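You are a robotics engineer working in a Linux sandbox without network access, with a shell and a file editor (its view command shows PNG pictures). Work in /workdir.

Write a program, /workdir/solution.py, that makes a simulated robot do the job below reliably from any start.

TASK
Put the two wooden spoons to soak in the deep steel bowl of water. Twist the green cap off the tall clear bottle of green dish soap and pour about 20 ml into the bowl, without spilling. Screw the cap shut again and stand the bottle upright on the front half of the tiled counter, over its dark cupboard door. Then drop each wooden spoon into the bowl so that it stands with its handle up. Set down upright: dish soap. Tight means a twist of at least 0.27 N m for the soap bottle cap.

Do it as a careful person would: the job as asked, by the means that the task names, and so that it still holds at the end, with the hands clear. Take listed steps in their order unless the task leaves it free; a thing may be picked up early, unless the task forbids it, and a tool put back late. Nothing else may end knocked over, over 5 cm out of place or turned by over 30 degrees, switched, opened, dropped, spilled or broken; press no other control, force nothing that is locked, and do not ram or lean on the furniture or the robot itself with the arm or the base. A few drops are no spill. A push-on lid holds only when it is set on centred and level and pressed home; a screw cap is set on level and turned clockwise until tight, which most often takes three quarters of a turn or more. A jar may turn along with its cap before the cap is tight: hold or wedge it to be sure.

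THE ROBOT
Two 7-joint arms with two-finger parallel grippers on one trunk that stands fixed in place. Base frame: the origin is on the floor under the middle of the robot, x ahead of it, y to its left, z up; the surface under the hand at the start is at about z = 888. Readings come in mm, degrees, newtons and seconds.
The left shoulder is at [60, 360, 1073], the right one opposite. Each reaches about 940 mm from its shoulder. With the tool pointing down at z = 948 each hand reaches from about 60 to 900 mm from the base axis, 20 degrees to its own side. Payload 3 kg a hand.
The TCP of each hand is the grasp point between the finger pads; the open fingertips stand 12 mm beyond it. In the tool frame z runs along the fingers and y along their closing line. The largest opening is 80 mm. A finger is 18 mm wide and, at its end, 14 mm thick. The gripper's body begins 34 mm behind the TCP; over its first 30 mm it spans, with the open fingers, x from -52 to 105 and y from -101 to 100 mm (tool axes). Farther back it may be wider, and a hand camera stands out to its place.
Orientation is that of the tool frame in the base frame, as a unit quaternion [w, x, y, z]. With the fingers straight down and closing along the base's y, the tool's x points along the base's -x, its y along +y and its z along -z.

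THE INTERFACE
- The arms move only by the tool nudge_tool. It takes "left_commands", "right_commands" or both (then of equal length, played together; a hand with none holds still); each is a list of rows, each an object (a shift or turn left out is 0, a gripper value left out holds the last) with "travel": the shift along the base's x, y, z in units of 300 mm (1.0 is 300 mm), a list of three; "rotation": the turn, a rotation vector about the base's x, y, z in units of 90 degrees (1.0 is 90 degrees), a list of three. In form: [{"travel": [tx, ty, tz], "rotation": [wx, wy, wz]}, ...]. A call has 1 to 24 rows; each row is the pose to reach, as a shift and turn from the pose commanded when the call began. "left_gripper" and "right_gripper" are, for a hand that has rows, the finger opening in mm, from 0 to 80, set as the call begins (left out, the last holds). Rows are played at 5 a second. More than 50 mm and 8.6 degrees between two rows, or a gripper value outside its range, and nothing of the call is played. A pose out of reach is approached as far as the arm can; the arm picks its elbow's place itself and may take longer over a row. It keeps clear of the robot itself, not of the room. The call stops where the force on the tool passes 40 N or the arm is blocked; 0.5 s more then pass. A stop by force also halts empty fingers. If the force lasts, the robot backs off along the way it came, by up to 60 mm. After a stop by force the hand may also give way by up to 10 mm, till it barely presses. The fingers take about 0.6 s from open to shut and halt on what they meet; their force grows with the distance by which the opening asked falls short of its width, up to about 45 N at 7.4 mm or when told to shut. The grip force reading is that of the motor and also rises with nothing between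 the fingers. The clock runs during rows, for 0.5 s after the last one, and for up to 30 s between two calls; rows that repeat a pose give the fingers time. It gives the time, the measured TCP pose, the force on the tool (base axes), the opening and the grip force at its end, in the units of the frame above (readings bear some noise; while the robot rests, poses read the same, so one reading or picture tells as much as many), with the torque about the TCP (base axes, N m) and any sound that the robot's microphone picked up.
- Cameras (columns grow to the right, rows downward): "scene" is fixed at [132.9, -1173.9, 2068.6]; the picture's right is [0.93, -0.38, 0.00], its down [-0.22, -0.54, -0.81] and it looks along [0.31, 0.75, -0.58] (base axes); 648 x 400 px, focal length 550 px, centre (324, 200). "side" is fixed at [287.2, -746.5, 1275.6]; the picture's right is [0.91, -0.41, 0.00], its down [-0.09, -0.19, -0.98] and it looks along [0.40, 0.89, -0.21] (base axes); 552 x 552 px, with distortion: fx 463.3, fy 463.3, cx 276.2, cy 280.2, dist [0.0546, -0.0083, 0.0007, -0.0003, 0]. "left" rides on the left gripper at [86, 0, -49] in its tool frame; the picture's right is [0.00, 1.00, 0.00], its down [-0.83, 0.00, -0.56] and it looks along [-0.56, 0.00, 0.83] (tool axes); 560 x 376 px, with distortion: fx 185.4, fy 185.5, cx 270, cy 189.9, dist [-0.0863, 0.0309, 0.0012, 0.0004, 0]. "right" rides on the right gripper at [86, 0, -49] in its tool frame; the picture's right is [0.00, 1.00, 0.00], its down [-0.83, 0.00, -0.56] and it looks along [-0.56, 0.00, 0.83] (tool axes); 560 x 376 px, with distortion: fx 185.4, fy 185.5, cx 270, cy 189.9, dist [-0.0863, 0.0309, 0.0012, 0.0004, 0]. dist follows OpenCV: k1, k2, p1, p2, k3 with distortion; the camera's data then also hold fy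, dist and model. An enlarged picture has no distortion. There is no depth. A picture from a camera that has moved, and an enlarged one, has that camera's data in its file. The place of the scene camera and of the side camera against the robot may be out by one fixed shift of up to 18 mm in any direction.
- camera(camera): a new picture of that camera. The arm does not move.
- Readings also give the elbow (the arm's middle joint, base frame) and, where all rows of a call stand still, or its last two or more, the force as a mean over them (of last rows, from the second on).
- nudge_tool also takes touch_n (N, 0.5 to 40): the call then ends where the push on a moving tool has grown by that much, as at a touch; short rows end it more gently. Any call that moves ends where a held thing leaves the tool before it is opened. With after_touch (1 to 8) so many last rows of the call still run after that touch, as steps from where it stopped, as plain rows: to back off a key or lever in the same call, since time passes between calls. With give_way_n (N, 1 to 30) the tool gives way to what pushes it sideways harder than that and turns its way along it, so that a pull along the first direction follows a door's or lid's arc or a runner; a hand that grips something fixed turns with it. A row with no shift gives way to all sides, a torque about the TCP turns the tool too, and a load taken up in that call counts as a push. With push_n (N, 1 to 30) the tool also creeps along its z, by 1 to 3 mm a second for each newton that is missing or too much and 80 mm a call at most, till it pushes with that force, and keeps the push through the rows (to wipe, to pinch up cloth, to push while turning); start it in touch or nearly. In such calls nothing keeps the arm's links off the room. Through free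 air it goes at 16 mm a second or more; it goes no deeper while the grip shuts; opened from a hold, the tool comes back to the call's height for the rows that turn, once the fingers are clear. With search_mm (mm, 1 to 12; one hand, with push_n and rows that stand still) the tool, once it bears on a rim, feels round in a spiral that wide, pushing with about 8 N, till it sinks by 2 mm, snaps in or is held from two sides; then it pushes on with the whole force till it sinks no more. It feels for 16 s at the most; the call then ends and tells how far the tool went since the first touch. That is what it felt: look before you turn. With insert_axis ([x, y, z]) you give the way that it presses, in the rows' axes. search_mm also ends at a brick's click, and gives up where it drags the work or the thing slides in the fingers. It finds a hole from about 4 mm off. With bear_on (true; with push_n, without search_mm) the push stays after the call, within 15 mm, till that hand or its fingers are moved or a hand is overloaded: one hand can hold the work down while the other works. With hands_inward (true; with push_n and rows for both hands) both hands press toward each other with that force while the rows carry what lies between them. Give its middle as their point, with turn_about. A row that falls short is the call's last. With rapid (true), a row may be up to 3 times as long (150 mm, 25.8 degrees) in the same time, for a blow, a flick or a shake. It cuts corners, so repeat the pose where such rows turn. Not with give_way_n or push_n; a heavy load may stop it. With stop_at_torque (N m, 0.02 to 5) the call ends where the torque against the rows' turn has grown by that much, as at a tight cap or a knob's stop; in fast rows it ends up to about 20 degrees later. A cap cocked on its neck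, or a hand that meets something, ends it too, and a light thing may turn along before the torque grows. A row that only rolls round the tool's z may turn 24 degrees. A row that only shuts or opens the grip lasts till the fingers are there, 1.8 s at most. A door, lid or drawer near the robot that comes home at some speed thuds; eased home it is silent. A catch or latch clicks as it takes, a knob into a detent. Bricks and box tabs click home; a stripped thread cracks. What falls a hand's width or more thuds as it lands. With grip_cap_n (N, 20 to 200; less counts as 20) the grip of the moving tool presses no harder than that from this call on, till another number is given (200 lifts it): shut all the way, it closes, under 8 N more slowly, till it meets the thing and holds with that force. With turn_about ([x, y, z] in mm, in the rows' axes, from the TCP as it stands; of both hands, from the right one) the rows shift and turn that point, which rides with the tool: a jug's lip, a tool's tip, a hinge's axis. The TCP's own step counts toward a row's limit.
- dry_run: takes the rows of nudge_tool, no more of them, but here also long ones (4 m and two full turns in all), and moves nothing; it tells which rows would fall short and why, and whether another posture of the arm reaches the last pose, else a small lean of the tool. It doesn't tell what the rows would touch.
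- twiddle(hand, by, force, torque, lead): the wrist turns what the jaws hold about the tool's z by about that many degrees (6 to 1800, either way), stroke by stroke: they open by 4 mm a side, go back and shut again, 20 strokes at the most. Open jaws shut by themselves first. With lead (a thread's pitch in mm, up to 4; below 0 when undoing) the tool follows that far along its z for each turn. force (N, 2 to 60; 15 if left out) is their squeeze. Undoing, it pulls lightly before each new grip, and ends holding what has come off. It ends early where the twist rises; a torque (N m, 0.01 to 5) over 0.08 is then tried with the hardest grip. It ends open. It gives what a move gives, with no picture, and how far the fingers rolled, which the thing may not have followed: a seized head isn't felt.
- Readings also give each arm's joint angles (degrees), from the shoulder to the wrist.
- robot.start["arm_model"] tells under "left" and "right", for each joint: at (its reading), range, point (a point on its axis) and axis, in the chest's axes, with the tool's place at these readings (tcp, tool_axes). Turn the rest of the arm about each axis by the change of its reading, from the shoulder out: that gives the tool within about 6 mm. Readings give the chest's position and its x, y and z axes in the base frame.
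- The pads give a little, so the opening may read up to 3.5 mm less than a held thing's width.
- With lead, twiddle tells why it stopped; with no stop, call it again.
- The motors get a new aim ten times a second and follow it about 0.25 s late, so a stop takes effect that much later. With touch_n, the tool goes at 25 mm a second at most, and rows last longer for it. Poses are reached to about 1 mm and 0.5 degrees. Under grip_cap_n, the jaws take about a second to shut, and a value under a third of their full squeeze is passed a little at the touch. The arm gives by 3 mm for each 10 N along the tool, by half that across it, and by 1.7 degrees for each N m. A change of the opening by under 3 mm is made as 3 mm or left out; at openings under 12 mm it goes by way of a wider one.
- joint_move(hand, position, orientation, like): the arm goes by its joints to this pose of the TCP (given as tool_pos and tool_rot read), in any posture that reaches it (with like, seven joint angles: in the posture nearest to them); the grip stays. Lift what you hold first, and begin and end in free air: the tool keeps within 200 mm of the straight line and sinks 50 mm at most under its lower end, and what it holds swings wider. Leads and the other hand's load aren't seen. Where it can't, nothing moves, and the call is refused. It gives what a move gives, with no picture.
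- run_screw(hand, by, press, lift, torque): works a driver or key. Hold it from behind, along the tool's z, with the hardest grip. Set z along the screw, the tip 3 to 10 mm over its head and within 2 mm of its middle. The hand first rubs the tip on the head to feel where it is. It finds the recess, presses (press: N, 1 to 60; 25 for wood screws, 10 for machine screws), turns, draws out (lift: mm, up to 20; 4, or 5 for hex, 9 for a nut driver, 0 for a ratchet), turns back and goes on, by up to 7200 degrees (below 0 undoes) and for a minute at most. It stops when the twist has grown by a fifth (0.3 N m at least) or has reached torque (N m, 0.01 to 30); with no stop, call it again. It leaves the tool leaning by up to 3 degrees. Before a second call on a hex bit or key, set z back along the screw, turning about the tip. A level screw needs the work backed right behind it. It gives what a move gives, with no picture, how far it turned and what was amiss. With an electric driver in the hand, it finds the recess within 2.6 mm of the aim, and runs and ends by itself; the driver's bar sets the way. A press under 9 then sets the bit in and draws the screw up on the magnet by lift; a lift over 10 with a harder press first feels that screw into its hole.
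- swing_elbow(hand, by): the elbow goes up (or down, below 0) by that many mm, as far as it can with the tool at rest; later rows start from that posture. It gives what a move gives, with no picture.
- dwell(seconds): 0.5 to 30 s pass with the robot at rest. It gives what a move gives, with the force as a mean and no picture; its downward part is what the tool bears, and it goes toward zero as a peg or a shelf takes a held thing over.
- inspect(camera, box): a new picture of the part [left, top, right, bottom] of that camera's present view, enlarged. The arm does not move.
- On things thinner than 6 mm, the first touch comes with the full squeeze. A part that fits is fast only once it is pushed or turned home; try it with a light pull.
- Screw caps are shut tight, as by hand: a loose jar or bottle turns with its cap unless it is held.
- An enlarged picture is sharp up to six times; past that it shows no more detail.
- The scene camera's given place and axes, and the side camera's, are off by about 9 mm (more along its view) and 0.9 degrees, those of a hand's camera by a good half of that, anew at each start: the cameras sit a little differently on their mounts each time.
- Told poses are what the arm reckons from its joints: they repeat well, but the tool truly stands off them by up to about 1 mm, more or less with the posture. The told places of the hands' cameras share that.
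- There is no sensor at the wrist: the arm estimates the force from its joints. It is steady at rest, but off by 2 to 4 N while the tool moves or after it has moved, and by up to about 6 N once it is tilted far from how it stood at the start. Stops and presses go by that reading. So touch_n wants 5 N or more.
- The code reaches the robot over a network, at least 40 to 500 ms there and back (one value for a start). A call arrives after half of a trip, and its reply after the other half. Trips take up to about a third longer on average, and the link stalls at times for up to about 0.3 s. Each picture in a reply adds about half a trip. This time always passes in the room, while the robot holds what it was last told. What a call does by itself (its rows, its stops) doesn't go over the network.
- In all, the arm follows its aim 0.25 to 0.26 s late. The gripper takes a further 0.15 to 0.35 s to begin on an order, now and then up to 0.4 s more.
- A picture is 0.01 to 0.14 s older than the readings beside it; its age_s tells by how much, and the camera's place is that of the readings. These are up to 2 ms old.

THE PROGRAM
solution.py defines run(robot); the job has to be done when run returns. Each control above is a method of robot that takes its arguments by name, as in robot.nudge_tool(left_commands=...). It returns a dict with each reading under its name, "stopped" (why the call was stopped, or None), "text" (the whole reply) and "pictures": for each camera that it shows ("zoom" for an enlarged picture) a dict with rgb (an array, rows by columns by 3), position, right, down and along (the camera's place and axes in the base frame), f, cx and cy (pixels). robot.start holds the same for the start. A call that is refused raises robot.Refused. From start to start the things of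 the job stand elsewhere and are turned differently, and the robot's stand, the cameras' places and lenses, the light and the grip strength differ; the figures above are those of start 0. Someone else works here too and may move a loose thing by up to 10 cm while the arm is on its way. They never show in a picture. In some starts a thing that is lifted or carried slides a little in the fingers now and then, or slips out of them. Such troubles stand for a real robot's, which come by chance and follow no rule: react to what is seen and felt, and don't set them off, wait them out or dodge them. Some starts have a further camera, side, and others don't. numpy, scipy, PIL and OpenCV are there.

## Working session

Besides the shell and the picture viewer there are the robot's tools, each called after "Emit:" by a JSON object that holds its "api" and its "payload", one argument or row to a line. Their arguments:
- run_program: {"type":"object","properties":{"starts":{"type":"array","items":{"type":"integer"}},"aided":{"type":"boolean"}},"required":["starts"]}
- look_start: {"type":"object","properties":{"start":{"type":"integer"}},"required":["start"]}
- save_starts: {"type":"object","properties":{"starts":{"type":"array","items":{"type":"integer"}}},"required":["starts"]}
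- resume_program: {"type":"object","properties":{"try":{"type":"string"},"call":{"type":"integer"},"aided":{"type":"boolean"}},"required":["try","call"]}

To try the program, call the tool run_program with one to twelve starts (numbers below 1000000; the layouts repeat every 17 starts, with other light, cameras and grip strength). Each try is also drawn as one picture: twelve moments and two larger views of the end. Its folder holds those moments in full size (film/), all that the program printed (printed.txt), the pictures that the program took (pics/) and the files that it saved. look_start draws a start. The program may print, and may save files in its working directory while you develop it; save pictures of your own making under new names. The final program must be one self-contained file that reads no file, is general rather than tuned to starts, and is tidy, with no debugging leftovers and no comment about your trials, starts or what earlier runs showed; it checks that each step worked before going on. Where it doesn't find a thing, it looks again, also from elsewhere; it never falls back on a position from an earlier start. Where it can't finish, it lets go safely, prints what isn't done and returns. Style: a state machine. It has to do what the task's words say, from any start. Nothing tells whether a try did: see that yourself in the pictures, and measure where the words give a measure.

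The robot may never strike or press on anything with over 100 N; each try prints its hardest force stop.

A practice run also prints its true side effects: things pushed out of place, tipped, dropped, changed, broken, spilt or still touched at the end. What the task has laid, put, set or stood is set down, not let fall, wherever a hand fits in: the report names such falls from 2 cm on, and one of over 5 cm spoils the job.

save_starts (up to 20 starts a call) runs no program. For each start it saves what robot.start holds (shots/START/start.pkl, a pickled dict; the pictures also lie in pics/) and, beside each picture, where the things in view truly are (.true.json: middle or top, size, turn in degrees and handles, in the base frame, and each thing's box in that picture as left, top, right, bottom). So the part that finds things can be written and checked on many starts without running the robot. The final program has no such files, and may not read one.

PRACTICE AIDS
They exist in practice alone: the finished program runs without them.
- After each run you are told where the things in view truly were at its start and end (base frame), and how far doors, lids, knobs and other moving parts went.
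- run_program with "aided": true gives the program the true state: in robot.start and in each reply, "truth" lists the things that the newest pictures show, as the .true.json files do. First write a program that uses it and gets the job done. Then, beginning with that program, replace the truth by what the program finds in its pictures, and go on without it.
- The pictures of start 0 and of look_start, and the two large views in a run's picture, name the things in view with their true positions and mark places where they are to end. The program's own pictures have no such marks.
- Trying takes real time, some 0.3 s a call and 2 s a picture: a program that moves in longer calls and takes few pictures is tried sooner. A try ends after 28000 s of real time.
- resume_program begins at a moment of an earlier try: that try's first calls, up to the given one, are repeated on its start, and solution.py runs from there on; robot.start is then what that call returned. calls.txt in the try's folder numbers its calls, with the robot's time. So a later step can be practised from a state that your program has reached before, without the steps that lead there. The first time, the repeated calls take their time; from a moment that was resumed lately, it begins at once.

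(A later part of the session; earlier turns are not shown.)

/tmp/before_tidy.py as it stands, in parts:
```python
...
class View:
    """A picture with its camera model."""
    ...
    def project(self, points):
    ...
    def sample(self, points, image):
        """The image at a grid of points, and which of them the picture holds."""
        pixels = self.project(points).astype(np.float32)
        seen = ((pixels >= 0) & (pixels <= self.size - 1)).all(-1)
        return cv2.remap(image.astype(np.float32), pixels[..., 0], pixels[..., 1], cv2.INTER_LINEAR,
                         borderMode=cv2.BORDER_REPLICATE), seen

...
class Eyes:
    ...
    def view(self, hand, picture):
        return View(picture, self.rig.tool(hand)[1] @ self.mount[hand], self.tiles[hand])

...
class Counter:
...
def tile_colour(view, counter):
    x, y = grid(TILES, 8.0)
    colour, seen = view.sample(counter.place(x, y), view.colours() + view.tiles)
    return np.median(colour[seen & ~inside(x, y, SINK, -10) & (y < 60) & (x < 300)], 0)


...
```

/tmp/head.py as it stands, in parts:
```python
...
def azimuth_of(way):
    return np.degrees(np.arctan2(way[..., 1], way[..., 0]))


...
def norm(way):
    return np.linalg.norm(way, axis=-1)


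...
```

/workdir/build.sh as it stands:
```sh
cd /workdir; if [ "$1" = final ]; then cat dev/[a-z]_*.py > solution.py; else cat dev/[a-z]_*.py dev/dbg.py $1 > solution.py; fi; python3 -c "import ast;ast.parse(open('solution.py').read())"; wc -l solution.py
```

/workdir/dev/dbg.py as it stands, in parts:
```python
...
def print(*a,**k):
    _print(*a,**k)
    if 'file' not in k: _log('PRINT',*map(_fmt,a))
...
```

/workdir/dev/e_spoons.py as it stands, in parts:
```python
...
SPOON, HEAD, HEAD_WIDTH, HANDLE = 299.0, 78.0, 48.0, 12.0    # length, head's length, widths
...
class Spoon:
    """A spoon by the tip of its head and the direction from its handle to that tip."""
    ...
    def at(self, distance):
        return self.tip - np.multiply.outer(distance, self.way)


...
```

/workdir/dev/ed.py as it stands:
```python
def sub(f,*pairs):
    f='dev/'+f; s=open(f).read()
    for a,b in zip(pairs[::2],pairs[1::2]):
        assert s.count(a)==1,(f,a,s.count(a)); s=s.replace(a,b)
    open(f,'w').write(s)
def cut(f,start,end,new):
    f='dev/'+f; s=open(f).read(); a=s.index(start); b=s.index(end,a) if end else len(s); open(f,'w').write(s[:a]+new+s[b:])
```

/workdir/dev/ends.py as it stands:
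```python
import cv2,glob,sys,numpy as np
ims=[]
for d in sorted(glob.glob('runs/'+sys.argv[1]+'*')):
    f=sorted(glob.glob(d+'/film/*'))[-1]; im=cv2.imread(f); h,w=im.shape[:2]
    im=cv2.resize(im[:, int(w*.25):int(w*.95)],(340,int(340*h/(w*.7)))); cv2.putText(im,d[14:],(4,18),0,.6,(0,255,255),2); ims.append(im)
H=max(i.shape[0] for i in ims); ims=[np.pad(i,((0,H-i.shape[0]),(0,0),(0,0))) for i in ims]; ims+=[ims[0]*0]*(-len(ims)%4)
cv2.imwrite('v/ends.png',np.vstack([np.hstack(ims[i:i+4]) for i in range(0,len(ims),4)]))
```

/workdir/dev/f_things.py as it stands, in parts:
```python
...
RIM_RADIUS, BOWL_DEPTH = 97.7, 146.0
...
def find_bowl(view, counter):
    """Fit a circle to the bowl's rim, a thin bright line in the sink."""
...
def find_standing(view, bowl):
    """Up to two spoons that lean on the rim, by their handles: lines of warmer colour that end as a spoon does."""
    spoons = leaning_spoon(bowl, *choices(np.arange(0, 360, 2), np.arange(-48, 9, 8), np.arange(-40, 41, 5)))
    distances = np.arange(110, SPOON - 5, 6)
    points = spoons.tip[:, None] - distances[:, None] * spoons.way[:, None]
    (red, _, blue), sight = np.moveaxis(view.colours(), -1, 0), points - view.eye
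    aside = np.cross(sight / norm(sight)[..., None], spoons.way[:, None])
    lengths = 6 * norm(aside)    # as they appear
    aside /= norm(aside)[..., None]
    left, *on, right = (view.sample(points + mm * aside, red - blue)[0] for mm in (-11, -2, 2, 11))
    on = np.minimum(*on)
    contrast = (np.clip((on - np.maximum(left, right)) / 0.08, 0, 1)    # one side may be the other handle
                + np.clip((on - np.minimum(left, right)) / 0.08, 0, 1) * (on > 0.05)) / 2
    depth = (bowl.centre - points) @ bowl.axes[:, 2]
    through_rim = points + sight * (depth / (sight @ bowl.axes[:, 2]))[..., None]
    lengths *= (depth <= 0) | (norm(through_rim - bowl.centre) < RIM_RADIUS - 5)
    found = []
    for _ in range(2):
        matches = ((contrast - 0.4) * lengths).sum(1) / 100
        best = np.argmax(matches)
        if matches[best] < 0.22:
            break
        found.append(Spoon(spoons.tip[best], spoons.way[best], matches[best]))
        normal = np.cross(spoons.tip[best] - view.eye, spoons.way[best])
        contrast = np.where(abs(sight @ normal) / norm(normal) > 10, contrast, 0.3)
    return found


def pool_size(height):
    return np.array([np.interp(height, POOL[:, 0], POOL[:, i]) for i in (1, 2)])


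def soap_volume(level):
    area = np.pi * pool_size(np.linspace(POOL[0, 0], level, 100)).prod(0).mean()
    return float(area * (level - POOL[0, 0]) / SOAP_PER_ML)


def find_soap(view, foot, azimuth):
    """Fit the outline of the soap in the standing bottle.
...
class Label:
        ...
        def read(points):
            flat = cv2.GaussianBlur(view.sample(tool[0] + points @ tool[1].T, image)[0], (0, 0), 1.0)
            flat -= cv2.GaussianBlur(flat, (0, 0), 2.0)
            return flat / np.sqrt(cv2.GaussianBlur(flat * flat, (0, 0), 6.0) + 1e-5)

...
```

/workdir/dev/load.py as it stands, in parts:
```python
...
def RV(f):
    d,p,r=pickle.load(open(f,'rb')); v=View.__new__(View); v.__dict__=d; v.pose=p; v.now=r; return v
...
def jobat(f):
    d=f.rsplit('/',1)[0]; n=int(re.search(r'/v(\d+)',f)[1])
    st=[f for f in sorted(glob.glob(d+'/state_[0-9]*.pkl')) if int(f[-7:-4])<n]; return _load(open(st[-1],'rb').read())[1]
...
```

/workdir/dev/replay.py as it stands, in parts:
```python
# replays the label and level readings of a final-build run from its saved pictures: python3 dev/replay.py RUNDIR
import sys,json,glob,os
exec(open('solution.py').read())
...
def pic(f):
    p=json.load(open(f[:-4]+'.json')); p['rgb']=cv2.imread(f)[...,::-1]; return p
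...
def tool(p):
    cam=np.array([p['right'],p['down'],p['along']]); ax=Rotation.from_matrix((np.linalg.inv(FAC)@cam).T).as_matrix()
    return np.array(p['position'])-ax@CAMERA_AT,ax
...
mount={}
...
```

Emit:
{"api": "run_program", "payload": {
  "starts": [260000,260001,260002,260003,260004,260005,260006,260007,260008,260009,260010,260011],
  "aided": false
}}

```text
start 260000: the program ran to its end; ended at 474 s after 220 calls; force stops 0; side effects: none; picture: runs/050_start260000/film.png
truly, at the start (base frame, mm): dish soap bottle middle [662.0, 156.0, 1019.0], turned -174.0 degrees; mixer bowl middle [788.0, -238.0, 835.0], turned -90.0 degrees; tiled counter top [680.0, 150.0, 888.0], turned -90.0 degrees; wooden spoon middle [564.0, -214.0, 896.0], turned -90.0 degrees; wooden spoon middle [907.0, 56.0, 896.0], turned 175.0 degrees; soap bottle cap middle [662.0, 156.0, 1148.0], turned -174.0 degrees
truly, at the end (base frame, mm): dish soap bottle middle [669.0, 240.0, 1019.0], turned 90.0 degrees; mixer bowl middle [785.0, -238.0, 835.0], turned -87.0 degrees; tiled counter top [680.0, 150.0, 888.0], turned -90.0 degrees; wooden spoon middle [799.0, -170.0, 889.0], turned -112.0 degrees; wooden spoon middle [764.0, -170.0, 893.0], turned -80.0 degrees; soap bottle cap middle [669.0, 240.0, 1148.0], turned 129.0 degrees
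truly, parts that move: hand sink cold tap turns from 0 (shut) to 90 (open) degrees: 0 at the start, 0 to 0 on the way, 0 at the end; hand sink hot tap turns from 0 (shut) to 90 (open) degrees: 0 at the start, 0 to 0 on the way, 0 at the end; hand soap pump slides from 0 (shut) to 13 (open) mm: -0 at the start, -0 to -0 on the way, -0 at the end; microwave timer dial turns from 0 (shut) to 300 (open) degrees: 0 at the start, 0 to 0 on the way, 0 at the end
Done, with 19 ml of soap.

start 260001: the program ran to its end; ended at 438 s after 224 calls; force stops 0; side effects: none; picture: runs/050_start260001/film.png
truly, at the start (base frame, mm): dish soap bottle middle [681.0, 251.0, 1019.0], turned 175.0 degrees; mixer bowl middle [788.0, -137.0, 835.0], turned -90.0 degrees; tiled counter top [680.0, 250.0, 888.0], turned -90.0 degrees; wooden spoon middle [596.0, -235.0, 896.0], turned 103.0 degrees; wooden spoon middle [826.0, 122.0, 896.0], turned 1.0 degrees; soap bottle cap middle [681.0, 251.0, 1148.0], turned 175.0 degrees; bottle cap middle [907.0, 368.0, 1118.0], turned -90.0 degrees
truly, at the end (base frame, mm): dish soap bottle middle [647.0, 318.0, 1019.0], turned 80.0 degrees; mixer bowl middle [785.0, -138.0, 835.0], turned -87.0 degrees; tiled counter top [680.0, 250.0, 888.0], turned -90.0 degrees; wooden spoon middle [806.0, -73.0, 889.0], turned -115.0 degrees; wooden spoon middle [763.0, -68.0, 893.0], turned -81.0 degrees; soap bottle cap middle [647.0, 318.0, 1148.0], turned 129.0 degrees
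truly, parts that move: hand sink cold tap turns from 0 (shut) to 90 (open) degrees: 0 at the start, 0 to 0 on the way, 0 at the end; hand sink hot tap turns from 0 (shut) to 90 (open) degrees: 0 at the start, 0 to 0 on the way, 0 at the end; hand soap pump slides from 0 (shut) to 13 (open) mm: -0 at the start, -0 to -0 on the way, -0 at the end; microwave timer dial turns from 0 (shut) to 300 (open) degrees: 0 at the start, 0 to 0 on the way, 0 at the end
Done, with 20 ml of soap.

start 260002: the program ran to its end; ended at 716 s after 326 calls; force stops 0; side effects: none; picture: runs/050_start260002/film.png
truly, at the start (base frame, mm): dish soap bottle middle [746.0, 265.0, 1019.0], turned -15.0 degrees; mixer bowl middle [838.0, -138.0, 835.0], turned -90.0 degrees; tiled counter top [730.0, 250.0, 888.0], turned -90.0 degrees; wooden spoon middle [667.0, 11.0, 896.0], turned -87.0 degrees; wooden spoon middle [919.0, 122.0, 896.0], turned -5.0 degrees; soap bottle cap middle [746.0, 265.0, 1148.0], turned -15.0 degrees
truly, at the end (base frame, mm): dish soap bottle middle [663.0, 297.0, 1019.0], turned 72.0 degrees; mixer bowl middle [835.0, -138.0, 835.0], turned -88.0 degrees; tiled counter top [730.0, 250.0, 888.0], turned -90.0 degrees; wooden spoon middle [851.0, -71.0, 889.0], turned -114.0 degrees; wooden spoon middle [861.0, -80.0, 894.0], turned -120.0 degrees; soap bottle cap middle [663.0, 297.0, 1148.0], turned 121.0 degrees
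truly, parts that move: hand sink cold tap turns from 0 (shut) to 90 (open) degrees: 0 at the start, 0 to 0 on the way, 0 at the end; hand sink hot tap turns from 0 (shut) to 90 (open) degrees: 0 at the start, 0 to 0 on the way, 0 at the end; hand soap pump slides from 0 (shut) to 13 (open) mm: -0 at the start, -0 to -0 on the way, -0 at the end
choose spoon: a spoon is not to be seen
choose spoon: a spoon is not to be seen
choose spoon: a spoon is not to be seen
choose spoon: a spoon is not to be seen
choose spoon: a spoon is not to be seen
choose spoon: a spoon is not to be seen
choose spoon: a spoon is not to be seen
Not done: standing both spoons in the bowl

start 260003: the program ran to its end; ended at 654 s after 248 calls; force stops 0; side effects: none; picture: runs/050_start260003/film.png
truly, at the start (base frame, mm): dish soap bottle middle [690.0, 204.0, 1019.0], turned 145.0 degrees; mixer bowl middle [788.0, -187.0, 835.0], turned -90.0 degrees; tiled counter top [680.0, 200.0, 888.0], turned -90.0 degrees; wooden spoon middle [601.0, -61.0, 896.0], turned 70.0 degrees; wooden spoon middle [911.0, 64.0, 896.0], turned -12.0 degrees; soap bottle cap middle [690.0, 204.0, 1148.0], turned 145.0 degrees
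truly, at the end (base frame, mm): dish soap bottle middle [649.0, 251.0, 1019.0], turned 71.0 degrees; mixer bowl middle [785.0, -188.0, 835.0], turned -87.0 degrees; tiled counter top [680.0, 200.0, 888.0], turned -90.0 degrees; wooden spoon middle [821.0, -133.0, 889.0], turned -132.0 degrees; wooden spoon middle [755.0, -117.0, 893.0], turned -76.0 degrees; soap bottle cap middle [649.0, 251.0, 1148.0], turned 111.0 degrees
truly, parts that move: hand sink cold tap turns from 0 (shut) to 90 (open) degrees: 0 at the start, 0 to 0 on the way, 0 at the end; hand sink hot tap turns from 0 (shut) to 90 (open) degrees: 0 at the start, 0 to 0 on the way, 0 at the end; hand soap pump slides from 0 (shut) to 13 (open) mm: -0 at the start, -0 to -0 on the way, -0 at the end
Done, with 20 ml of soap.

start 260004: the program ran to its end; ended at 632 s after 279 calls; force stops 1, the hardest at 40 N; side effects: none; picture: runs/050_start260004/film.png
truly, at the start (base frame, mm): dish soap bottle middle [430.0, 162.0, 1019.0], turned 61.0 degrees; mixer bowl middle [538.0, -238.0, 835.0], turned -90.0 degrees; tiled counter top [430.0, 150.0, 888.0], turned -90.0 degrees; wooden spoon middle [365.0, -206.0, 896.0], turned -79.0 degrees; wooden spoon middle [783.0, -45.0, 896.0], turned -77.0 degrees; soap bottle cap middle [430.0, 162.0, 1148.0], turned 61.0 degrees; bottle cap middle [652.0, 268.0, 1118.0], turned -90.0 degrees; hand soap pump middle [804.0, 223.0, 1157.0], slid to -0.0 (shut 0.0, open 13.0); almond milk bottle middle [652.0, 268.0, 1000.0], turned -90.0 degrees
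truly, at the end (base frame, mm): dish soap bottle middle [495.0, 202.0, 1019.0], turned 73.0 degrees; mixer bowl middle [535.0, -238.0, 835.0], turned -87.0 degrees; tiled counter top [430.0, 150.0, 888.0], turned -90.0 degrees; wooden spoon middle [525.0, -166.0, 888.0], turned -86.0 degrees; wooden spoon middle [574.0, -183.0, 892.0], turned -123.0 degrees; soap bottle cap middle [495.0, 202.0, 1148.0], turned 153.0 degrees; bottle cap middle [652.0, 268.0, 1118.0], turned -90.0 degrees
truly, parts that move: hand soap pump slides from 0 (shut) to 13 (open) mm: -0 at the start, -0 to -0 on the way, -0 at the end; hand sink cold tap turns from 0 (shut) to 90 (open) degrees: 0 at the start, 0 to 0 on the way, 0 at the end; hand sink hot tap turns from 0 (shut) to 90 (open) degrees: 0 at the start, 0 to 0 on the way, 0 at the end
soak spoon: the spoon is no longer where it lay
Done, with 20 ml of soap.

start 260005: the program ran to its end; ended at 496 s after 254 calls; force stops 0; side effects: none; picture: runs/050_start260005/film.png
truly, at the start (base frame, mm): dish soap bottle middle [642.0, 167.0, 1019.0], turned 137.0 degrees; mixer bowl middle [738.0, -238.0, 835.0], turned -90.0 degrees; tiled counter top [630.0, 150.0, 888.0], turned -90.0 degrees; wooden spoon middle [533.0, -175.0, 896.0], turned 70.0 degrees; wooden spoon middle [823.0, 0.0, 896.0], turned 178.0 degrees; soap bottle cap middle [642.0, 167.0, 1148.0], turned 137.0 degrees; bottle cap middle [821.0, 268.0, 1118.0], turned -90.0 degrees; almond milk bottle middle [821.0, 268.0, 1000.0], turned -90.0 degrees; hand soap pump middle [973.0, 223.0, 1157.0], slid to -0.0 (shut 0.0, open 13.0)
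truly, at the end (base frame, mm): dish soap bottle middle [662.0, 201.0, 1019.0], turned 79.0 degrees; mixer bowl middle [735.0, -238.0, 835.0], turned -87.0 degrees; tiled counter top [630.0, 150.0, 888.0], turned -90.0 degrees; wooden spoon middle [759.0, -176.0, 889.0], turned -118.0 degrees; wooden spoon middle [689.0, -174.0, 892.0], turned -62.0 degrees; soap bottle cap middle [662.0, 201.0, 1148.0], turned 120.0 degrees
truly, parts that move: hand soap pump slides from 0 (shut) to 13 (open) mm: -0 at the start, -0 to -0 on the way, -0 at the end; hand sink cold tap turns from 0 (shut) to 90 (open) degrees: 0 at the start, 0 to 0 on the way, 0 at the end; hand sink hot tap turns from 0 (shut) to 90 (open) degrees: 0 at the start, 0 to 0 on the way, 0 at the end
Done, with 18 ml of soap.

start 260006: the program ran to its end; ended at 570 s after 263 calls; force stops 0; side effects: none; picture: runs/050_start260006/film.png
truly, at the start (base frame, mm): dish soap bottle middle [644.0, 173.0, 1019.0], turned 130.0 degrees; mixer bowl middle [788.0, -238.0, 835.0], turned -90.0 degrees; tiled counter top [680.0, 150.0, 888.0], turned -90.0 degrees; wooden spoon middle [556.0, -164.0, 896.0], turned 91.0 degrees; wooden spoon middle [815.0, 63.0, 896.0], turned -114.0 degrees; soap bottle cap middle [644.0, 173.0, 1148.0], turned 130.0 degrees
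truly, at the end (base frame, mm): dish soap bottle middle [654.0, 239.0, 1019.0], turned 92.0 degrees; mixer bowl middle [785.0, -238.0, 835.0], turned -87.0 degrees; tiled counter top [680.0, 150.0, 888.0], turned -90.0 degrees; wooden spoon middle [809.0, -175.0, 890.0], turned -113.0 degrees; wooden spoon middle [762.0, -169.0, 893.0], turned -79.0 degrees; soap bottle cap middle [654.0, 239.0, 1148.0], turned 125.0 degrees
truly, parts that move: hand sink cold tap turns from 0 (shut) to 90 (open) degrees: 0 at the start, 0 to 0 on the way, 0 at the end; hand sink hot tap turns from 0 (shut) to 90 (open) degrees: 0 at the start, 0 to 0 on the way, 0 at the end; hand soap pump slides from 0 (shut) to 13 (open) mm: -0 at the start, -0 to -0 on the way, -0 at the end; microwave timer dial turns from 0 (shut) to 300 (open) degrees: 0 at the start, 0 to 0 on the way, 0 at the end
Done, with 18 ml of soap.

start 260007: the program ran to its end; ended at 662 s after 307 calls; force stops 0; side effects: none; picture: runs/050_start260007/film.png
truly, at the start (base frame, mm): dish soap bottle middle [634.0, 206.0, 1019.0], turned -97.0 degrees; mixer bowl middle [788.0, -188.0, 835.0], turned -90.0 degrees; tiled counter top [680.0, 200.0, 888.0], turned -90.0 degrees; wooden spoon middle [548.0, -85.0, 896.0], turned -89.0 degrees; wooden spoon middle [924.0, 62.0, 896.0], turned -177.0 degrees; soap bottle cap middle [634.0, 206.0, 1148.0], turned -97.0 degrees; bottle cap middle [906.0, 318.0, 1118.0], turned -90.0 degrees
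truly, at the end (base frame, mm): dish soap bottle middle [670.0, 286.0, 1019.0], turned 85.0 degrees; mixer bowl middle [785.0, -188.0, 835.0], turned -87.0 degrees; tiled counter top [680.0, 200.0, 888.0], turned -90.0 degrees; wooden spoon middle [804.0, -123.0, 889.0], turned -115.0 degrees; wooden spoon middle [760.0, -119.0, 893.0], turned -79.0 degrees; soap bottle cap middle [670.0, 286.0, 1148.0], turned 121.0 degrees
truly, parts that move: hand sink cold tap turns from 0 (shut) to 90 (open) degrees: 0 at the start, 0 to 0 on the way, 0 at the end; hand sink hot tap turns from 0 (shut) to 90 (open) degrees: 0 at the start, 0 to 0 on the way, 0 at the end; hand soap pump slides from 0 (shut) to 13 (open) mm: -0 at the start, -0 to -0 on the way, -0 at the end; microwave timer dial turns from 0 (shut) to 300 (open) degrees: 0 at the start, 0 to 0 on the way, 0 at the end; fourth cream cleanser flip lid turns from 0 (shut) to 150 (open) degrees: -0 at the start, -0 to -0 on the way, -0 at the end
shift spoon: the left hand did not arrive (stopped in row 6 (left hand): the held thing left the tool; the commanded pose is now the measured one)
Done, with 20 ml of soap.

start 260008: the program ran to its end; ended at 467 s after 216 calls; force stops 0; side effects: none; picture: runs/050_start260008/film.png
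truly, at the start (base frame, mm): dish soap bottle middle [652.0, 267.0, 1019.0], turned 147.0 degrees; mixer bowl middle [738.0, -138.0, 835.0], turned -90.0 degrees; tiled counter top [630.0, 250.0, 888.0], turned -90.0 degrees; wooden spoon middle [539.0, 33.0, 896.0], turned 71.0 degrees; wooden spoon middle [822.0, 131.0, 896.0], turned -176.0 degrees; soap bottle cap middle [652.0, 267.0, 1148.0], turned 147.0 degrees; bottle cap middle [835.0, 368.0, 1118.0], turned -90.0 degrees; microwave timer dial middle [671.0, 706.0, 1397.0], turned to 0.0 degrees (shut 0.0, open 300.0); microwave power dial middle [671.0, 706.0, 1494.0], turned to 180.0 degrees (shut 0.0, open 180.0)
truly, at the end (base frame, mm): dish soap bottle middle [555.0, 340.0, 1019.0], turned 81.0 degrees; mixer bowl middle [735.0, -138.0, 835.0], turned -87.0 degrees; tiled counter top [630.0, 250.0, 888.0], turned -90.0 degrees; wooden spoon middle [749.0, -70.0, 889.0], turned -108.0 degrees; wooden spoon middle [689.0, -75.0, 893.0], turned -63.0 degrees; soap bottle cap middle [555.0, 340.0, 1148.0], turned 130.0 degrees
truly, parts that move: microwave timer dial turns from 0 (shut) to 300 (open) degrees: 0 at the start, 0 to 0 on the way, 0 at the end; microwave power dial turns from 0 (shut) to 180 (open) degrees: 180 at the start, 180 to 180 on the way, 180 at the end; hand sink cold tap turns from 0 (shut) to 90 (open) degrees: 0 at the start, 0 to 0 on the way, 0 at the end; hand sink hot tap turns from 0 (shut) to 90 (open) degrees: 0 at the start, 0 to 0 on the way, 0 at the end; hand soap pump slides from 0 (shut) to 13 (open) mm: -0 at the start, -0 to -0 on the way, -0 at the end
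Done, with 20 ml of soap.

start 260009: the program ran to its end; ended at 527 s after 263 calls; force stops 0; side effects: none; picture: runs/050_start260009/film.png
truly, at the start (base frame, mm): dish soap bottle middle [735.0, 234.0, 1019.0], turned 57.0 degrees; mixer bowl middle [838.0, -188.0, 835.0], turned -90.0 degrees; tiled counter top [730.0, 200.0, 888.0], turned -90.0 degrees; wooden spoon middle [599.0, -60.0, 896.0], turned 97.0 degrees; wooden spoon middle [908.0, 73.0, 896.0], turned 179.0 degrees; soap bottle cap middle [735.0, 234.0, 1148.0], turned 57.0 degrees; bottle cap middle [925.0, 318.0, 1118.0], turned -90.0 degrees
truly, at the end (base frame, mm): dish soap bottle middle [698.0, 288.0, 1019.0], turned 77.0 degrees; mixer bowl middle [835.0, -188.0, 835.0], turned -88.0 degrees; tiled counter top [730.0, 200.0, 888.0], turned -90.0 degrees; wooden spoon middle [855.0, -123.0, 889.0], turned -115.0 degrees; wooden spoon middle [832.0, -115.0, 895.0], turned -105.0 degrees; soap bottle cap middle [698.0, 288.0, 1148.0], turned 131.0 degrees
truly, parts that move: hand sink cold tap turns from 0 (shut) to 90 (open) degrees: 0 at the start, 0 to 0 on the way, 0 at the end; hand sink hot tap turns from 0 (shut) to 90 (open) degrees: 0 at the start, 0 to 0 on the way, 0 at the end; hand soap pump slides from 0 (shut) to 13 (open) mm: -0 at the start, -0 to -0 on the way, -0 at the end; fourth cream cleanser flip lid turns from 0 (shut) to 150 (open) degrees: -0 at the start, -0 to -0 on the way, -0 at the end
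shift spoon: the left hand did not arrive (stopped in row 4 (left hand): the held thing left the tool; the commanded pose is now the measured one)
Done, with 20 ml of soap.

start 260010: the program ran to its end; ended at 510 s after 251 calls; force stops 0; side effects: none; picture: runs/050_start260010/film.png
truly, at the start (base frame, mm): dish soap bottle middle [713.0, 252.0, 1019.0], turned -54.0 degrees; mixer bowl middle [788.0, -138.0, 835.0], turned -90.0 degrees; tiled counter top [680.0, 250.0, 888.0], turned -90.0 degrees; wooden spoon middle [551.0, 48.0, 896.0], turned 84.0 degrees; wooden spoon middle [910.0, 110.0, 896.0], turned -17.0 degrees; soap bottle cap middle [713.0, 252.0, 1148.0], turned -54.0 degrees
truly, at the end (base frame, mm): dish soap bottle middle [658.0, 317.0, 1019.0], turned 79.0 degrees; mixer bowl middle [786.0, -138.0, 835.0], turned -88.0 degrees; tiled counter top [680.0, 250.0, 888.0], turned -90.0 degrees; wooden spoon middle [802.0, -70.0, 889.0], turned -111.0 degrees; wooden spoon middle [824.0, -88.0, 893.0], turned -136.0 degrees; soap bottle cap middle [658.0, 317.0, 1148.0], turned 128.0 degrees
truly, parts that move: hand sink cold tap turns from 0 (shut) to 90 (open) degrees: 0 at the start, 0 to 0 on the way, 0 at the end; hand sink hot tap turns from 0 (shut) to 90 (open) degrees: 0 at the start, 0 to 0 on the way, 0 at the end; hand soap pump slides from 0 (shut) to 13 (open) mm: -0 at the start, -0 to -0 on the way, -0 at the end; microwave timer dial turns from 0 (shut) to 300 (open) degrees: 0 at the start, 0 to 0 on the way, 0 at the end
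Done, with 20 ml of soap.

start 260011: the program ran to its end; ended at 515 s after 253 calls; force stops 0; side effects: none; picture: runs/050_start260011/film.png
truly, at the start (base frame, mm): dish soap bottle middle [577.0, 227.0, 1019.0], turned 41.0 degrees; mixer bowl middle [738.0, -187.0, 835.0], turned -90.0 degrees; tiled counter top [630.0, 200.0, 888.0], turned -90.0 degrees; wooden spoon middle [527.0, -150.0, 896.0], turned 108.0 degrees; wooden spoon middle [778.0, 126.0, 896.0], turned -129.0 degrees; soap bottle cap middle [577.0, 227.0, 1148.0], turned 41.0 degrees; microwave timer dial middle [670.0, 657.0, 1397.0], turned to 0.0 degrees (shut 0.0, open 300.0); microwave power dial middle [670.0, 657.0, 1494.0], turned to 180.0 degrees (shut 0.0, open 180.0); bottle cap middle [856.0, 318.0, 1118.0], turned -90.0 degrees
truly, at the end (base frame, mm): dish soap bottle middle [662.0, 252.0, 1019.0], turned 79.0 degrees; mixer bowl middle [735.0, -188.0, 835.0], turned -87.0 degrees; tiled counter top [630.0, 200.0, 888.0], turned -90.0 degrees; wooden spoon middle [762.0, -127.0, 889.0], turned -122.0 degrees; wooden spoon middle [681.0, -128.0, 894.0], turned -58.0 degrees; soap bottle cap middle [662.0, 252.0, 1148.0], turned 119.0 degrees; microwave timer dial middle [670.0, 657.0, 1397.0], turned to 0.0 degrees (shut 0.0, open 300.0)
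truly, parts that move: microwave timer dial turns from 0 (shut) to 300 (open) degrees: 0 at the start, 0 to 0 on the way, 0 at the end; microwave power dial turns from 0 (shut) to 180 (open) degrees: 180 at the start, 180 to 180 on the way, 180 at the end; hand sink cold tap turns from 0 (shut) to 90 (open) degrees: 0 at the start, 0 to 0 on the way, 0 at the end; hand sink hot tap turns from 0 (shut) to 90 (open) degrees: 0 at the start, 0 to 0 on the way, 0 at the end; hand soap pump slides from 0 (shut) to 13 (open) mm: -0 at the start, -0 to -0 on the way, -0 at the end
Done, with 20 ml of soap.
```

```bash
cd /workdir && python3 dev/ends.py 050 && ls runs/050_start260002/pics | grep png | tail -75 | tr '\n' ' '; grep -n -i "stop\|force" runs/050_start260004/calls.txt | head
```

```text
224_right.png 225_zoom.png 226_zoom.png 227_zoom.png 228_zoom.png 229_zoom.png 235_zoom.png 238_zoom.png 251_left.png 252_right.png 253_zoom.png 254_zoom.png 255_zoom.png 256_zoom.png 257_zoom.png 263_zoom.png 265_zoom.png 278_left.png 279_right.png 280_zoom.png 281_zoom.png 282_zoom.png 283_zoom.png 284_zoom.png 288_zoom.png 290_zoom.png 306_left.png 307_right.png 308_zoom.png 309_zoom.png 310_zoom.png 311_zoom.png 312_zoom.png 316_left.png 317_right.png 318_zoom.png 319_zoom.png 320_zoom.png 321_zoom.png 322_zoom.png 325_left.png 326_right.png 327_zoom.png 328_zoom.png 329_zoom.png 330_zoom.png 331_zoom.png 334_left.png 336_right.png 337_zoom.png 338_zoom.png 339_zoom.png 340_zoom.png 341_zoom.png 344_left.png 345_right.png 346_zoom.png 347_zoom.png 348_zoom.png 349_zoom.png 350_zoom.png 353_left.png 354_right.png 355_zoom.png 356_zoom.png 357_zoom.png 358_zoom.png 359_zoom.png 362_left.png 363_right.png 364_zoom.png 365_zoom.png 366_zoom.png 368_zoom.png 369_zoom.png 
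```

View /workdir/v/ends.png

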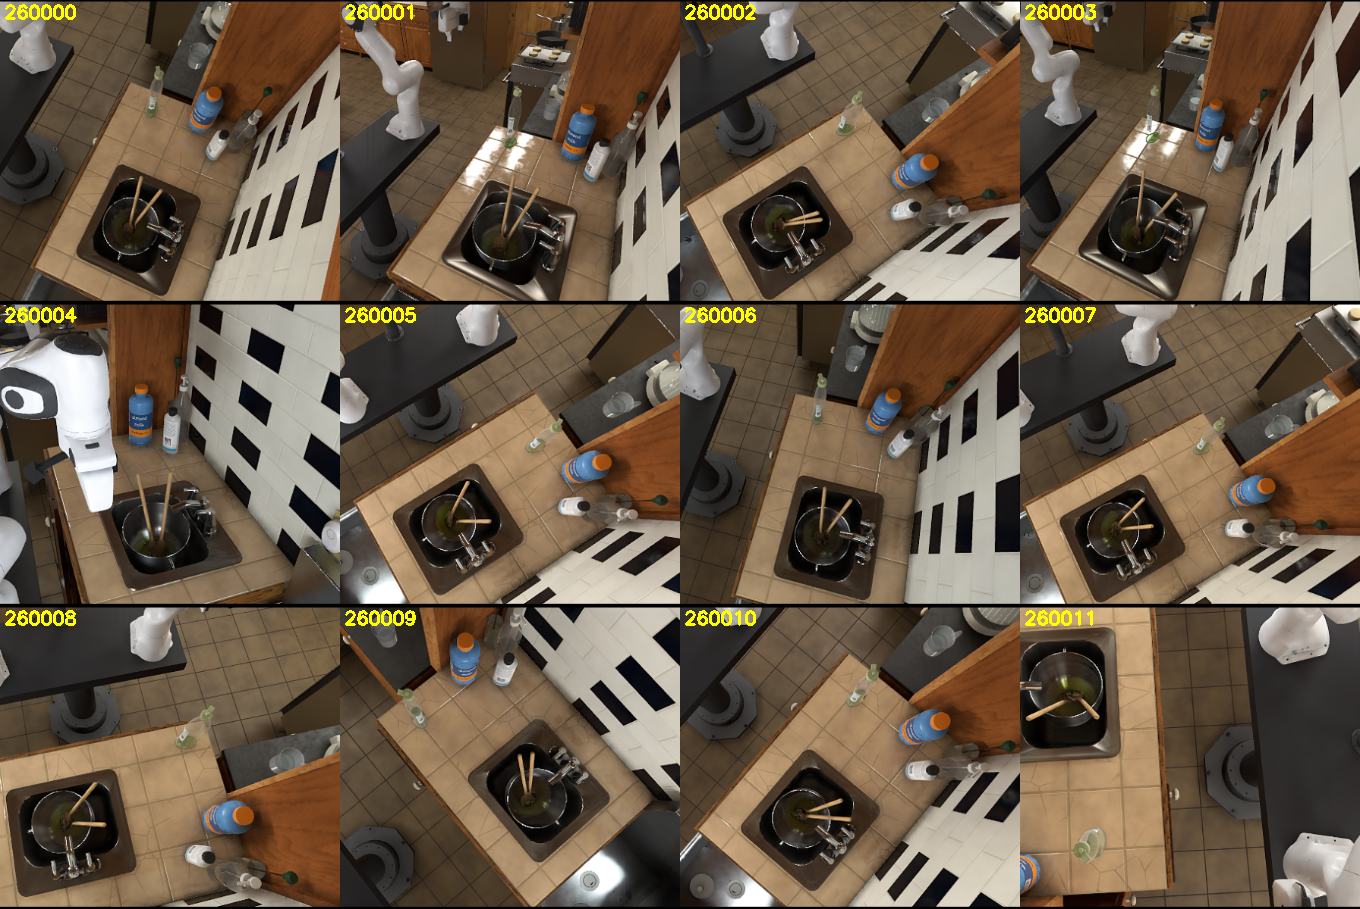

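View /workdir/runs/050_start260004/film.png

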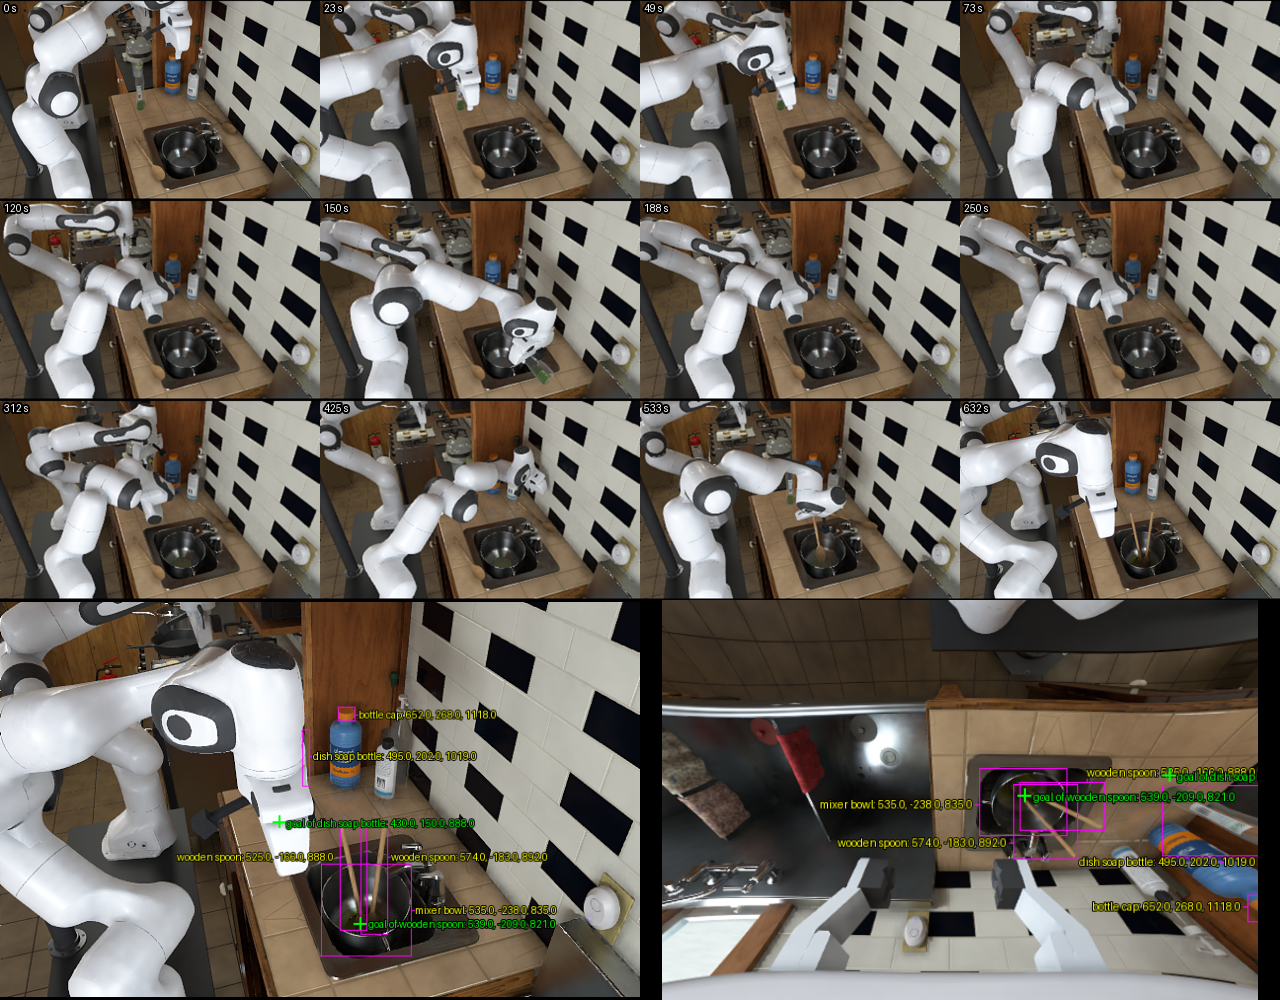

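```bash
cd /workdir && cat > /tmp/r5.py <<'EOF'
import sys
sys.argv=['x','runs/050_start260002']
exec(open('dev/replay.py').read().split('L=None\n')[0])
C=Counter(730,250,0); ims=[]
def V(f):
    p=pic(f); t,ax=tool(p); return View(p,ax@mount['right'])
for f in sorted(glob.glob(D+'/pics/*_right.png'))[-8:]:
    n=int(os.path.basename(f)[:3]); w=V(f); v=V(f'{D}/pics/{n+1:03d}_zoom.png'); v.tiles=tile_colour(w,C)
    b,m=find_bowl(v,C); st=find_standing(v,b); print(n+1,b.centre,round(m,2),[(s.at(149.5),round(azimuth_of(s.way)),round(s.match,2)) for s in st])
    im=v.rgb[...,::-1].copy()
    for s in st:
        for q in v.project(s.at(np.linspace(110,299,8))): cv2.circle(im,tuple(q.astype(int).tolist()),2,(0,0,255),-1)
    ims.append(im)
H=max(i.shape[0] for i in ims); W=max(i.shape[1] for i in ims)
ims=[np.pad(i,((0,H-i.shape[0]),(0,W-i.shape[1]),(0,0))) for i in ims[1:5]]
cv2.imwrite('v/st.png',np.vstack([np.hstack(ims[:2]),np.hstack(ims[2:])]))
EOF
python3 /tmp/r5.py; awk '{printf "%s:%s:%s ", $1,$2,substr($4,1,3)}' runs/050_start260004/calls.txt | cut -c1-5000 | tr ' ' '\n' | sed -n 150,279p | tr '\n' ' '
```

```text
right [ 4.1 -2.3  3.5] 0.85
left [-12.   -7.1   7.2] 0.86
280 [ 826.7 -132.6  910.8] 0.76 [(array([859.8, -55.8, 906.1]), -96, np.float64(0.65))]
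308 [ 826.6 -132.7  910.5] 0.76 [(array([862.8, -74.4, 888.3]), -114, np.float64(0.37))]
318 [ 826.9 -131.8  911.6] 0.72 [(array([869. , -73.8, 891.5]), -108, np.float64(0.34))]
327 [ 826.8 -133.5  910.1] 0.8 [(array([858.2, -81.7, 881.1]), -117, np.float64(0.4))]
337 [ 826.5 -132.6  911.2] 0.74 [(array([868.7, -74.5, 891.5]), -107, np.float64(0.49))]
346 [ 827.1 -132.8  910.5] 0.76 [(array([858.4, -81.2, 881.1]), -117, np.float64(0.36))]
355 [ 827.1 -131.7  911.4] 0.73 [(array([869.3, -73.5, 891.6]), -108, np.float64(0.28))]
364 [ 826.4 -133.   910.6] 0.8 [(array([859.6, -77.5, 884.9]), -118, np.float64(0.37))]
150:334.1:nud 151:336.2:nud 152:337.9:nud 153:340.0:nud 154:342.4:nud 155:345.7:nud 156:346.0:ins 157:347.8:nud 158:350.1:nud 159:350.4:ins 160:352.9:nud 161:354.3:nud 162:355.6:nud 163:357.6:nud 164:359.4:nud 165:361.4:nud 166:363.4:nud 167:365.2:nud 168:365.6:ins 169:370.7:nud 170:372.0:nud 171:374.9:nud 172:376.4:joi 173:376.7:cam 174:377.2:cam 175:377.9:ins 176:378.8:ins 177:379.2:ins 178:379.8:ins 179:380.4:ins 180:387.0:nud 181:389.9:nud 182:424.8:nud 183:426.0:nud 184:426.4:ins 185:429.0:nud 186:429.3:ins 187:432.1:nud 188:435.7:nud 189:437.4:nud 190:441.5:nud 191:445.0:nud 192:446.0:joi 193:446.4:cam 194:446.8:cam 195:447.4:ins 196:448.4:ins 197:448.8:ins 198:449.3:ins 199:449.9:ins 200:455.9:nud 201:459.4:nud 202:467.9:nud 203:469.1:nud 204:469.5:ins 205:472.2:nud 206:472.5:ins 207:475.1:nud 208:475.4:ins 209:478.0:nud 210:480.2:nud 211:483.9:nud 212:485.6:joi 213:488.8:nud 214:490.4:joi 215:490.7:cam 216:491.2:cam 217:491.8:ins 218:492.7:ins 219:493.2:ins 220:493.6:ins 221:494.1:ins 222:499.7:nud 223:502.9:nud 224:511.1:nud 225:511.4:ins 226:513.9:nud 227:514.2:ins 228:517.1:nud 229:519.0:nud 230:521.2:nud 231:525.4:nud 232:533.1:nud 233:535.9:nud 234:537.7:nud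 235:539.5:nud 236:541.6:nud 237:545.9:nud 238:547.0:joi 239:550.3:nud 240:551.4:joi 241:551.7:cam 242:552.2:cam 243:552.8:ins 244:553.8:ins 245:554.4:ins 246:554.9:ins 247:555.3:ins 248:561.7:nud 249:565.1:nud 250:571.5:nud 251:571.9:ins 252:574.3:nud 253:574.6:ins 254:577.7:nud 255:579.1:nud 256:580.3:nud 257:582.3:nud 258:584.3:nud 259:589.2:nud 260:590.4:nud 261:595.5:nud 262:598.1:nud 263:600.0:nud 264:602.0:nud 265:604.0:nud 266:608.9:nud 267:610.3:nud 268:615.2:joi 269:618.5:nud 270:619.6:joi 271:620.0:cam 272:620.5:cam 273:621.0:ins 274:621.9:ins 275:622.5:ins 276:623.0:ins 277:623.5:ins 278:629.3:nud 279:632.3:nud 
```

View /workdir/v/st.png

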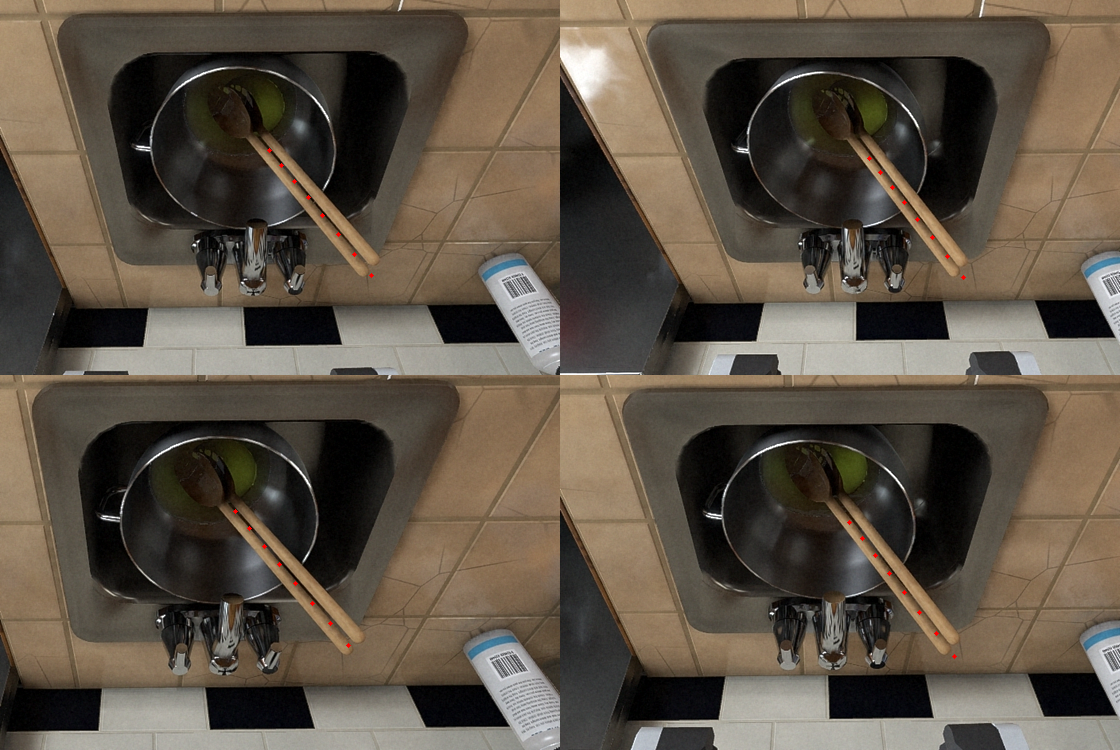

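```bash
cd /workdir && cat > /tmp/e5.py <<'EOF'
exec(open('dev/ed.py').read())
cut('f_things.py','    left, *on, right = (view.sample(points + mm','def pool_size','''    depth = (bowl.centre - points) @ bowl.axes[:, 2]
    through_rim = points + sight * (depth / (sight @ bowl.axes[:, 2]))[..., None]
    lengths *= (depth <= 0) | (norm(through_rim - bowl.centre) < RIM_RADIUS - 5)

    def stripes(width):
        offsets = width / 2 * np.array([-1, -1, 1, 1]) + [-5, 4, -4, 5]
        left, *on, right = (view.sample(points + mm * aside, red - blue)[0] for mm in offsets)
        on = np.minimum(*on)
        return (np.clip((on - np.maximum(left, right)) / 0.08, 0, 1)    # one side may be the other handle
                + np.clip((on - np.minimum(left, right)) / 0.08, 0, 1) * (on > 0.05)) / 2

    def clearest(contrast):
        matches = ((contrast - 0.4) * lengths).sum(1) / 100
        best = np.argmax(matches)
        return Spoon(spoons.tip[best], spoons.way[best], matches[best])

    contrast, side_by_side = stripes(HANDLE), clearest(stripes(2 * HANDLE))
    first = clearest(contrast)
    normal = np.cross(first.tip - view.eye, first.way)
    second = clearest(np.where(abs(sight @ normal) / norm(normal) > 10, contrast, 0.3))
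    LAST[:] = first.match, second.match, side_by_side.match
    return [spoon for spoon in (first, second) if spoon.match > 0.22]


''')
EOF
python3 /tmp/e5.py; cat > /tmp/r6.py <<'EOF'
LAST=[0,0,0]
exec(open('dev/load.py').read())
k=int(sys.argv[1])
for D in sorted(glob.glob('runs/0[34]*/log.txt'))[k::2]:
    D=D[:-8]; lines=open(D+'/log.txt').read().split('\n'); out=[]
    for i,l in enumerate(lines):
        m=re.search(r'(v\d+_r_sink_view)',l)
        if not m or not any('find_standing' in x for x in lines[i:i+9]): continue
        v=RV(f'{D}/{m[1]}.pkl')
        if 'truth' not in v.now: continue
        T=[t for t in v.now['truth'] if 'spoon' in t['name'] and (t.get('tilt') or 0)>25]
        if not T and out: continue
        try: job=jobat(f'{D}/{m[1]}.pkl')
        except Exception: continue
        b,_=find_bowl(v,job.counter); find_standing(v,b); out.append((len(T),*np.round(LAST,2).tolist()))
    for o in out: print(*o,D[5:],flush=True)
EOF
(OMP_NUM_THREADS=1 timeout 500 python3 /tmp/r6.py 0 > /tmp/r6_0.txt 2>&1 &) ; OMP_NUM_THREADS=1 timeout 500 python3 /tmp/r6.py 1 > /tmp/r6_1.txt 2>&1; sleep 25; cat /tmp/r6_?.txt | python3 -c "
import sys,numpy as np
R=[l.split() for l in sys.stdin]
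print([r for r in R if len(r)!=5][:5])
R=[r for r in R if len(r)==5]
for n in '012':
    A=np.array([[float(x) for x in r[1:4]] for r in R if r[0]==n]); print(n,len(A),np.percentile(A,[0,10,50,90,100],axis=0).round(2).T.tolist())
for r in R:
    if (r[0]=='2' and float(r[2])<.3) or (r[0]!='2' and float(r[3])>.2): print(r)
"; sh build.sh final; sed -i 's/^import sys,json/LAST=[0,0,0]\nimport sys,json/' dev/replay.py; sed -i 's/for s in st\])/for s in st],np.round(LAST,2).tolist())/' /tmp/r5.py; python3 /tmp/r5.py; ls runs/050_start260004/pics | grep png | tail -32 | tr '\n' ' '
```

```text
[]
0 50 [[-0.1, -0.09, -0.08, -0.06, -0.04], [-0.04, -0.03, -0.03, -0.02, 0.0], [-0.12, -0.1, -0.09, -0.06, -0.05]]
1 117 [[0.19, 0.51, 0.73, 0.88, 0.95], [-0.05, -0.01, 0.05, 0.11, 0.16], [-0.09, -0.04, 0.03, 0.13, 0.26]]
2 51 [[0.38, 0.63, 0.82, 0.91, 0.98], [0.25, 0.38, 0.66, 0.82, 0.91], [-0.03, 0.02, 0.1, 0.49, 0.89]]
['1', '0.95', '0.08', '0.21', '030_start12']
['1', '0.95', '0.08', '0.23', '030_start12']
['2', '0.38', '0.25', '0.89', '047_start1034']
['1', '0.83', '0.09', '0.22', '030_start5']
['1', '0.84', '0.09', '0.26', '030_start5']
['2', '0.62', '0.28', '0.66', '034_start1031']
1756 solution.py
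right [ 4.1 -2.3  3.5] 0.85
left [-12.   -7.1   7.2] 0.86
280 [ 826.7 -132.6  910.8] 0.76 [(array([859.8, -55.8, 906.1]), -96, np.float64(0.65))] [0.65, 0.03, -0.03]
308 [ 826.6 -132.7  910.5] 0.76 [(array([862.8, -74.4, 888.3]), -114, np.float64(0.37))] [0.37, 0.1, 0.91]
318 [ 826.9 -131.8  911.6] 0.72 [(array([869. , -73.8, 891.5]), -108, np.float64(0.34))] [0.34, 0.06, 0.83]
327 [ 826.8 -133.5  910.1] 0.8 [(array([858.2, -81.7, 881.1]), -117, np.float64(0.4))] [0.4, 0.15, 0.93]
337 [ 826.5 -132.6  911.2] 0.74 [(array([868.7, -74.5, 891.5]), -107, np.float64(0.49))] [0.49, 0.04, 1.01]
346 [ 827.1 -132.8  910.5] 0.76 [(array([858.4, -81.2, 881.1]), -117, np.float64(0.36))] [0.36, 0.16, 0.9]
355 [ 827.1 -131.7  911.4] 0.73 [(array([869.3, -73.5, 891.6]), -108, np.float64(0.28))] [0.28, 0.13, 0.83]
364 [ 826.4 -133.   910.6] 0.8 [(array([859.6, -77.5, 884.9]), -118, np.float64(0.37))] [0.37, 0.17, 0.9]
233_zoom.png 234_zoom.png 235_zoom.png 236_zoom.png 241_zoom.png 244_zoom.png 246_zoom.png 253_left.png 254_right.png 255_zoom.png 256_zoom.png 257_zoom.png 258_zoom.png 259_zoom.png 264_zoom.png 266_zoom.png 281_left.png 282_right.png 283_zoom.png 284_zoom.png 285_zoom.png 286_zoom.png 287_zoom.png 292_zoom.png 294_zoom.png 313_left.png 314_right.png 315_zoom.png 316_zoom.png 317_zoom.png 318_zoom.png 319_zoom.png 
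```

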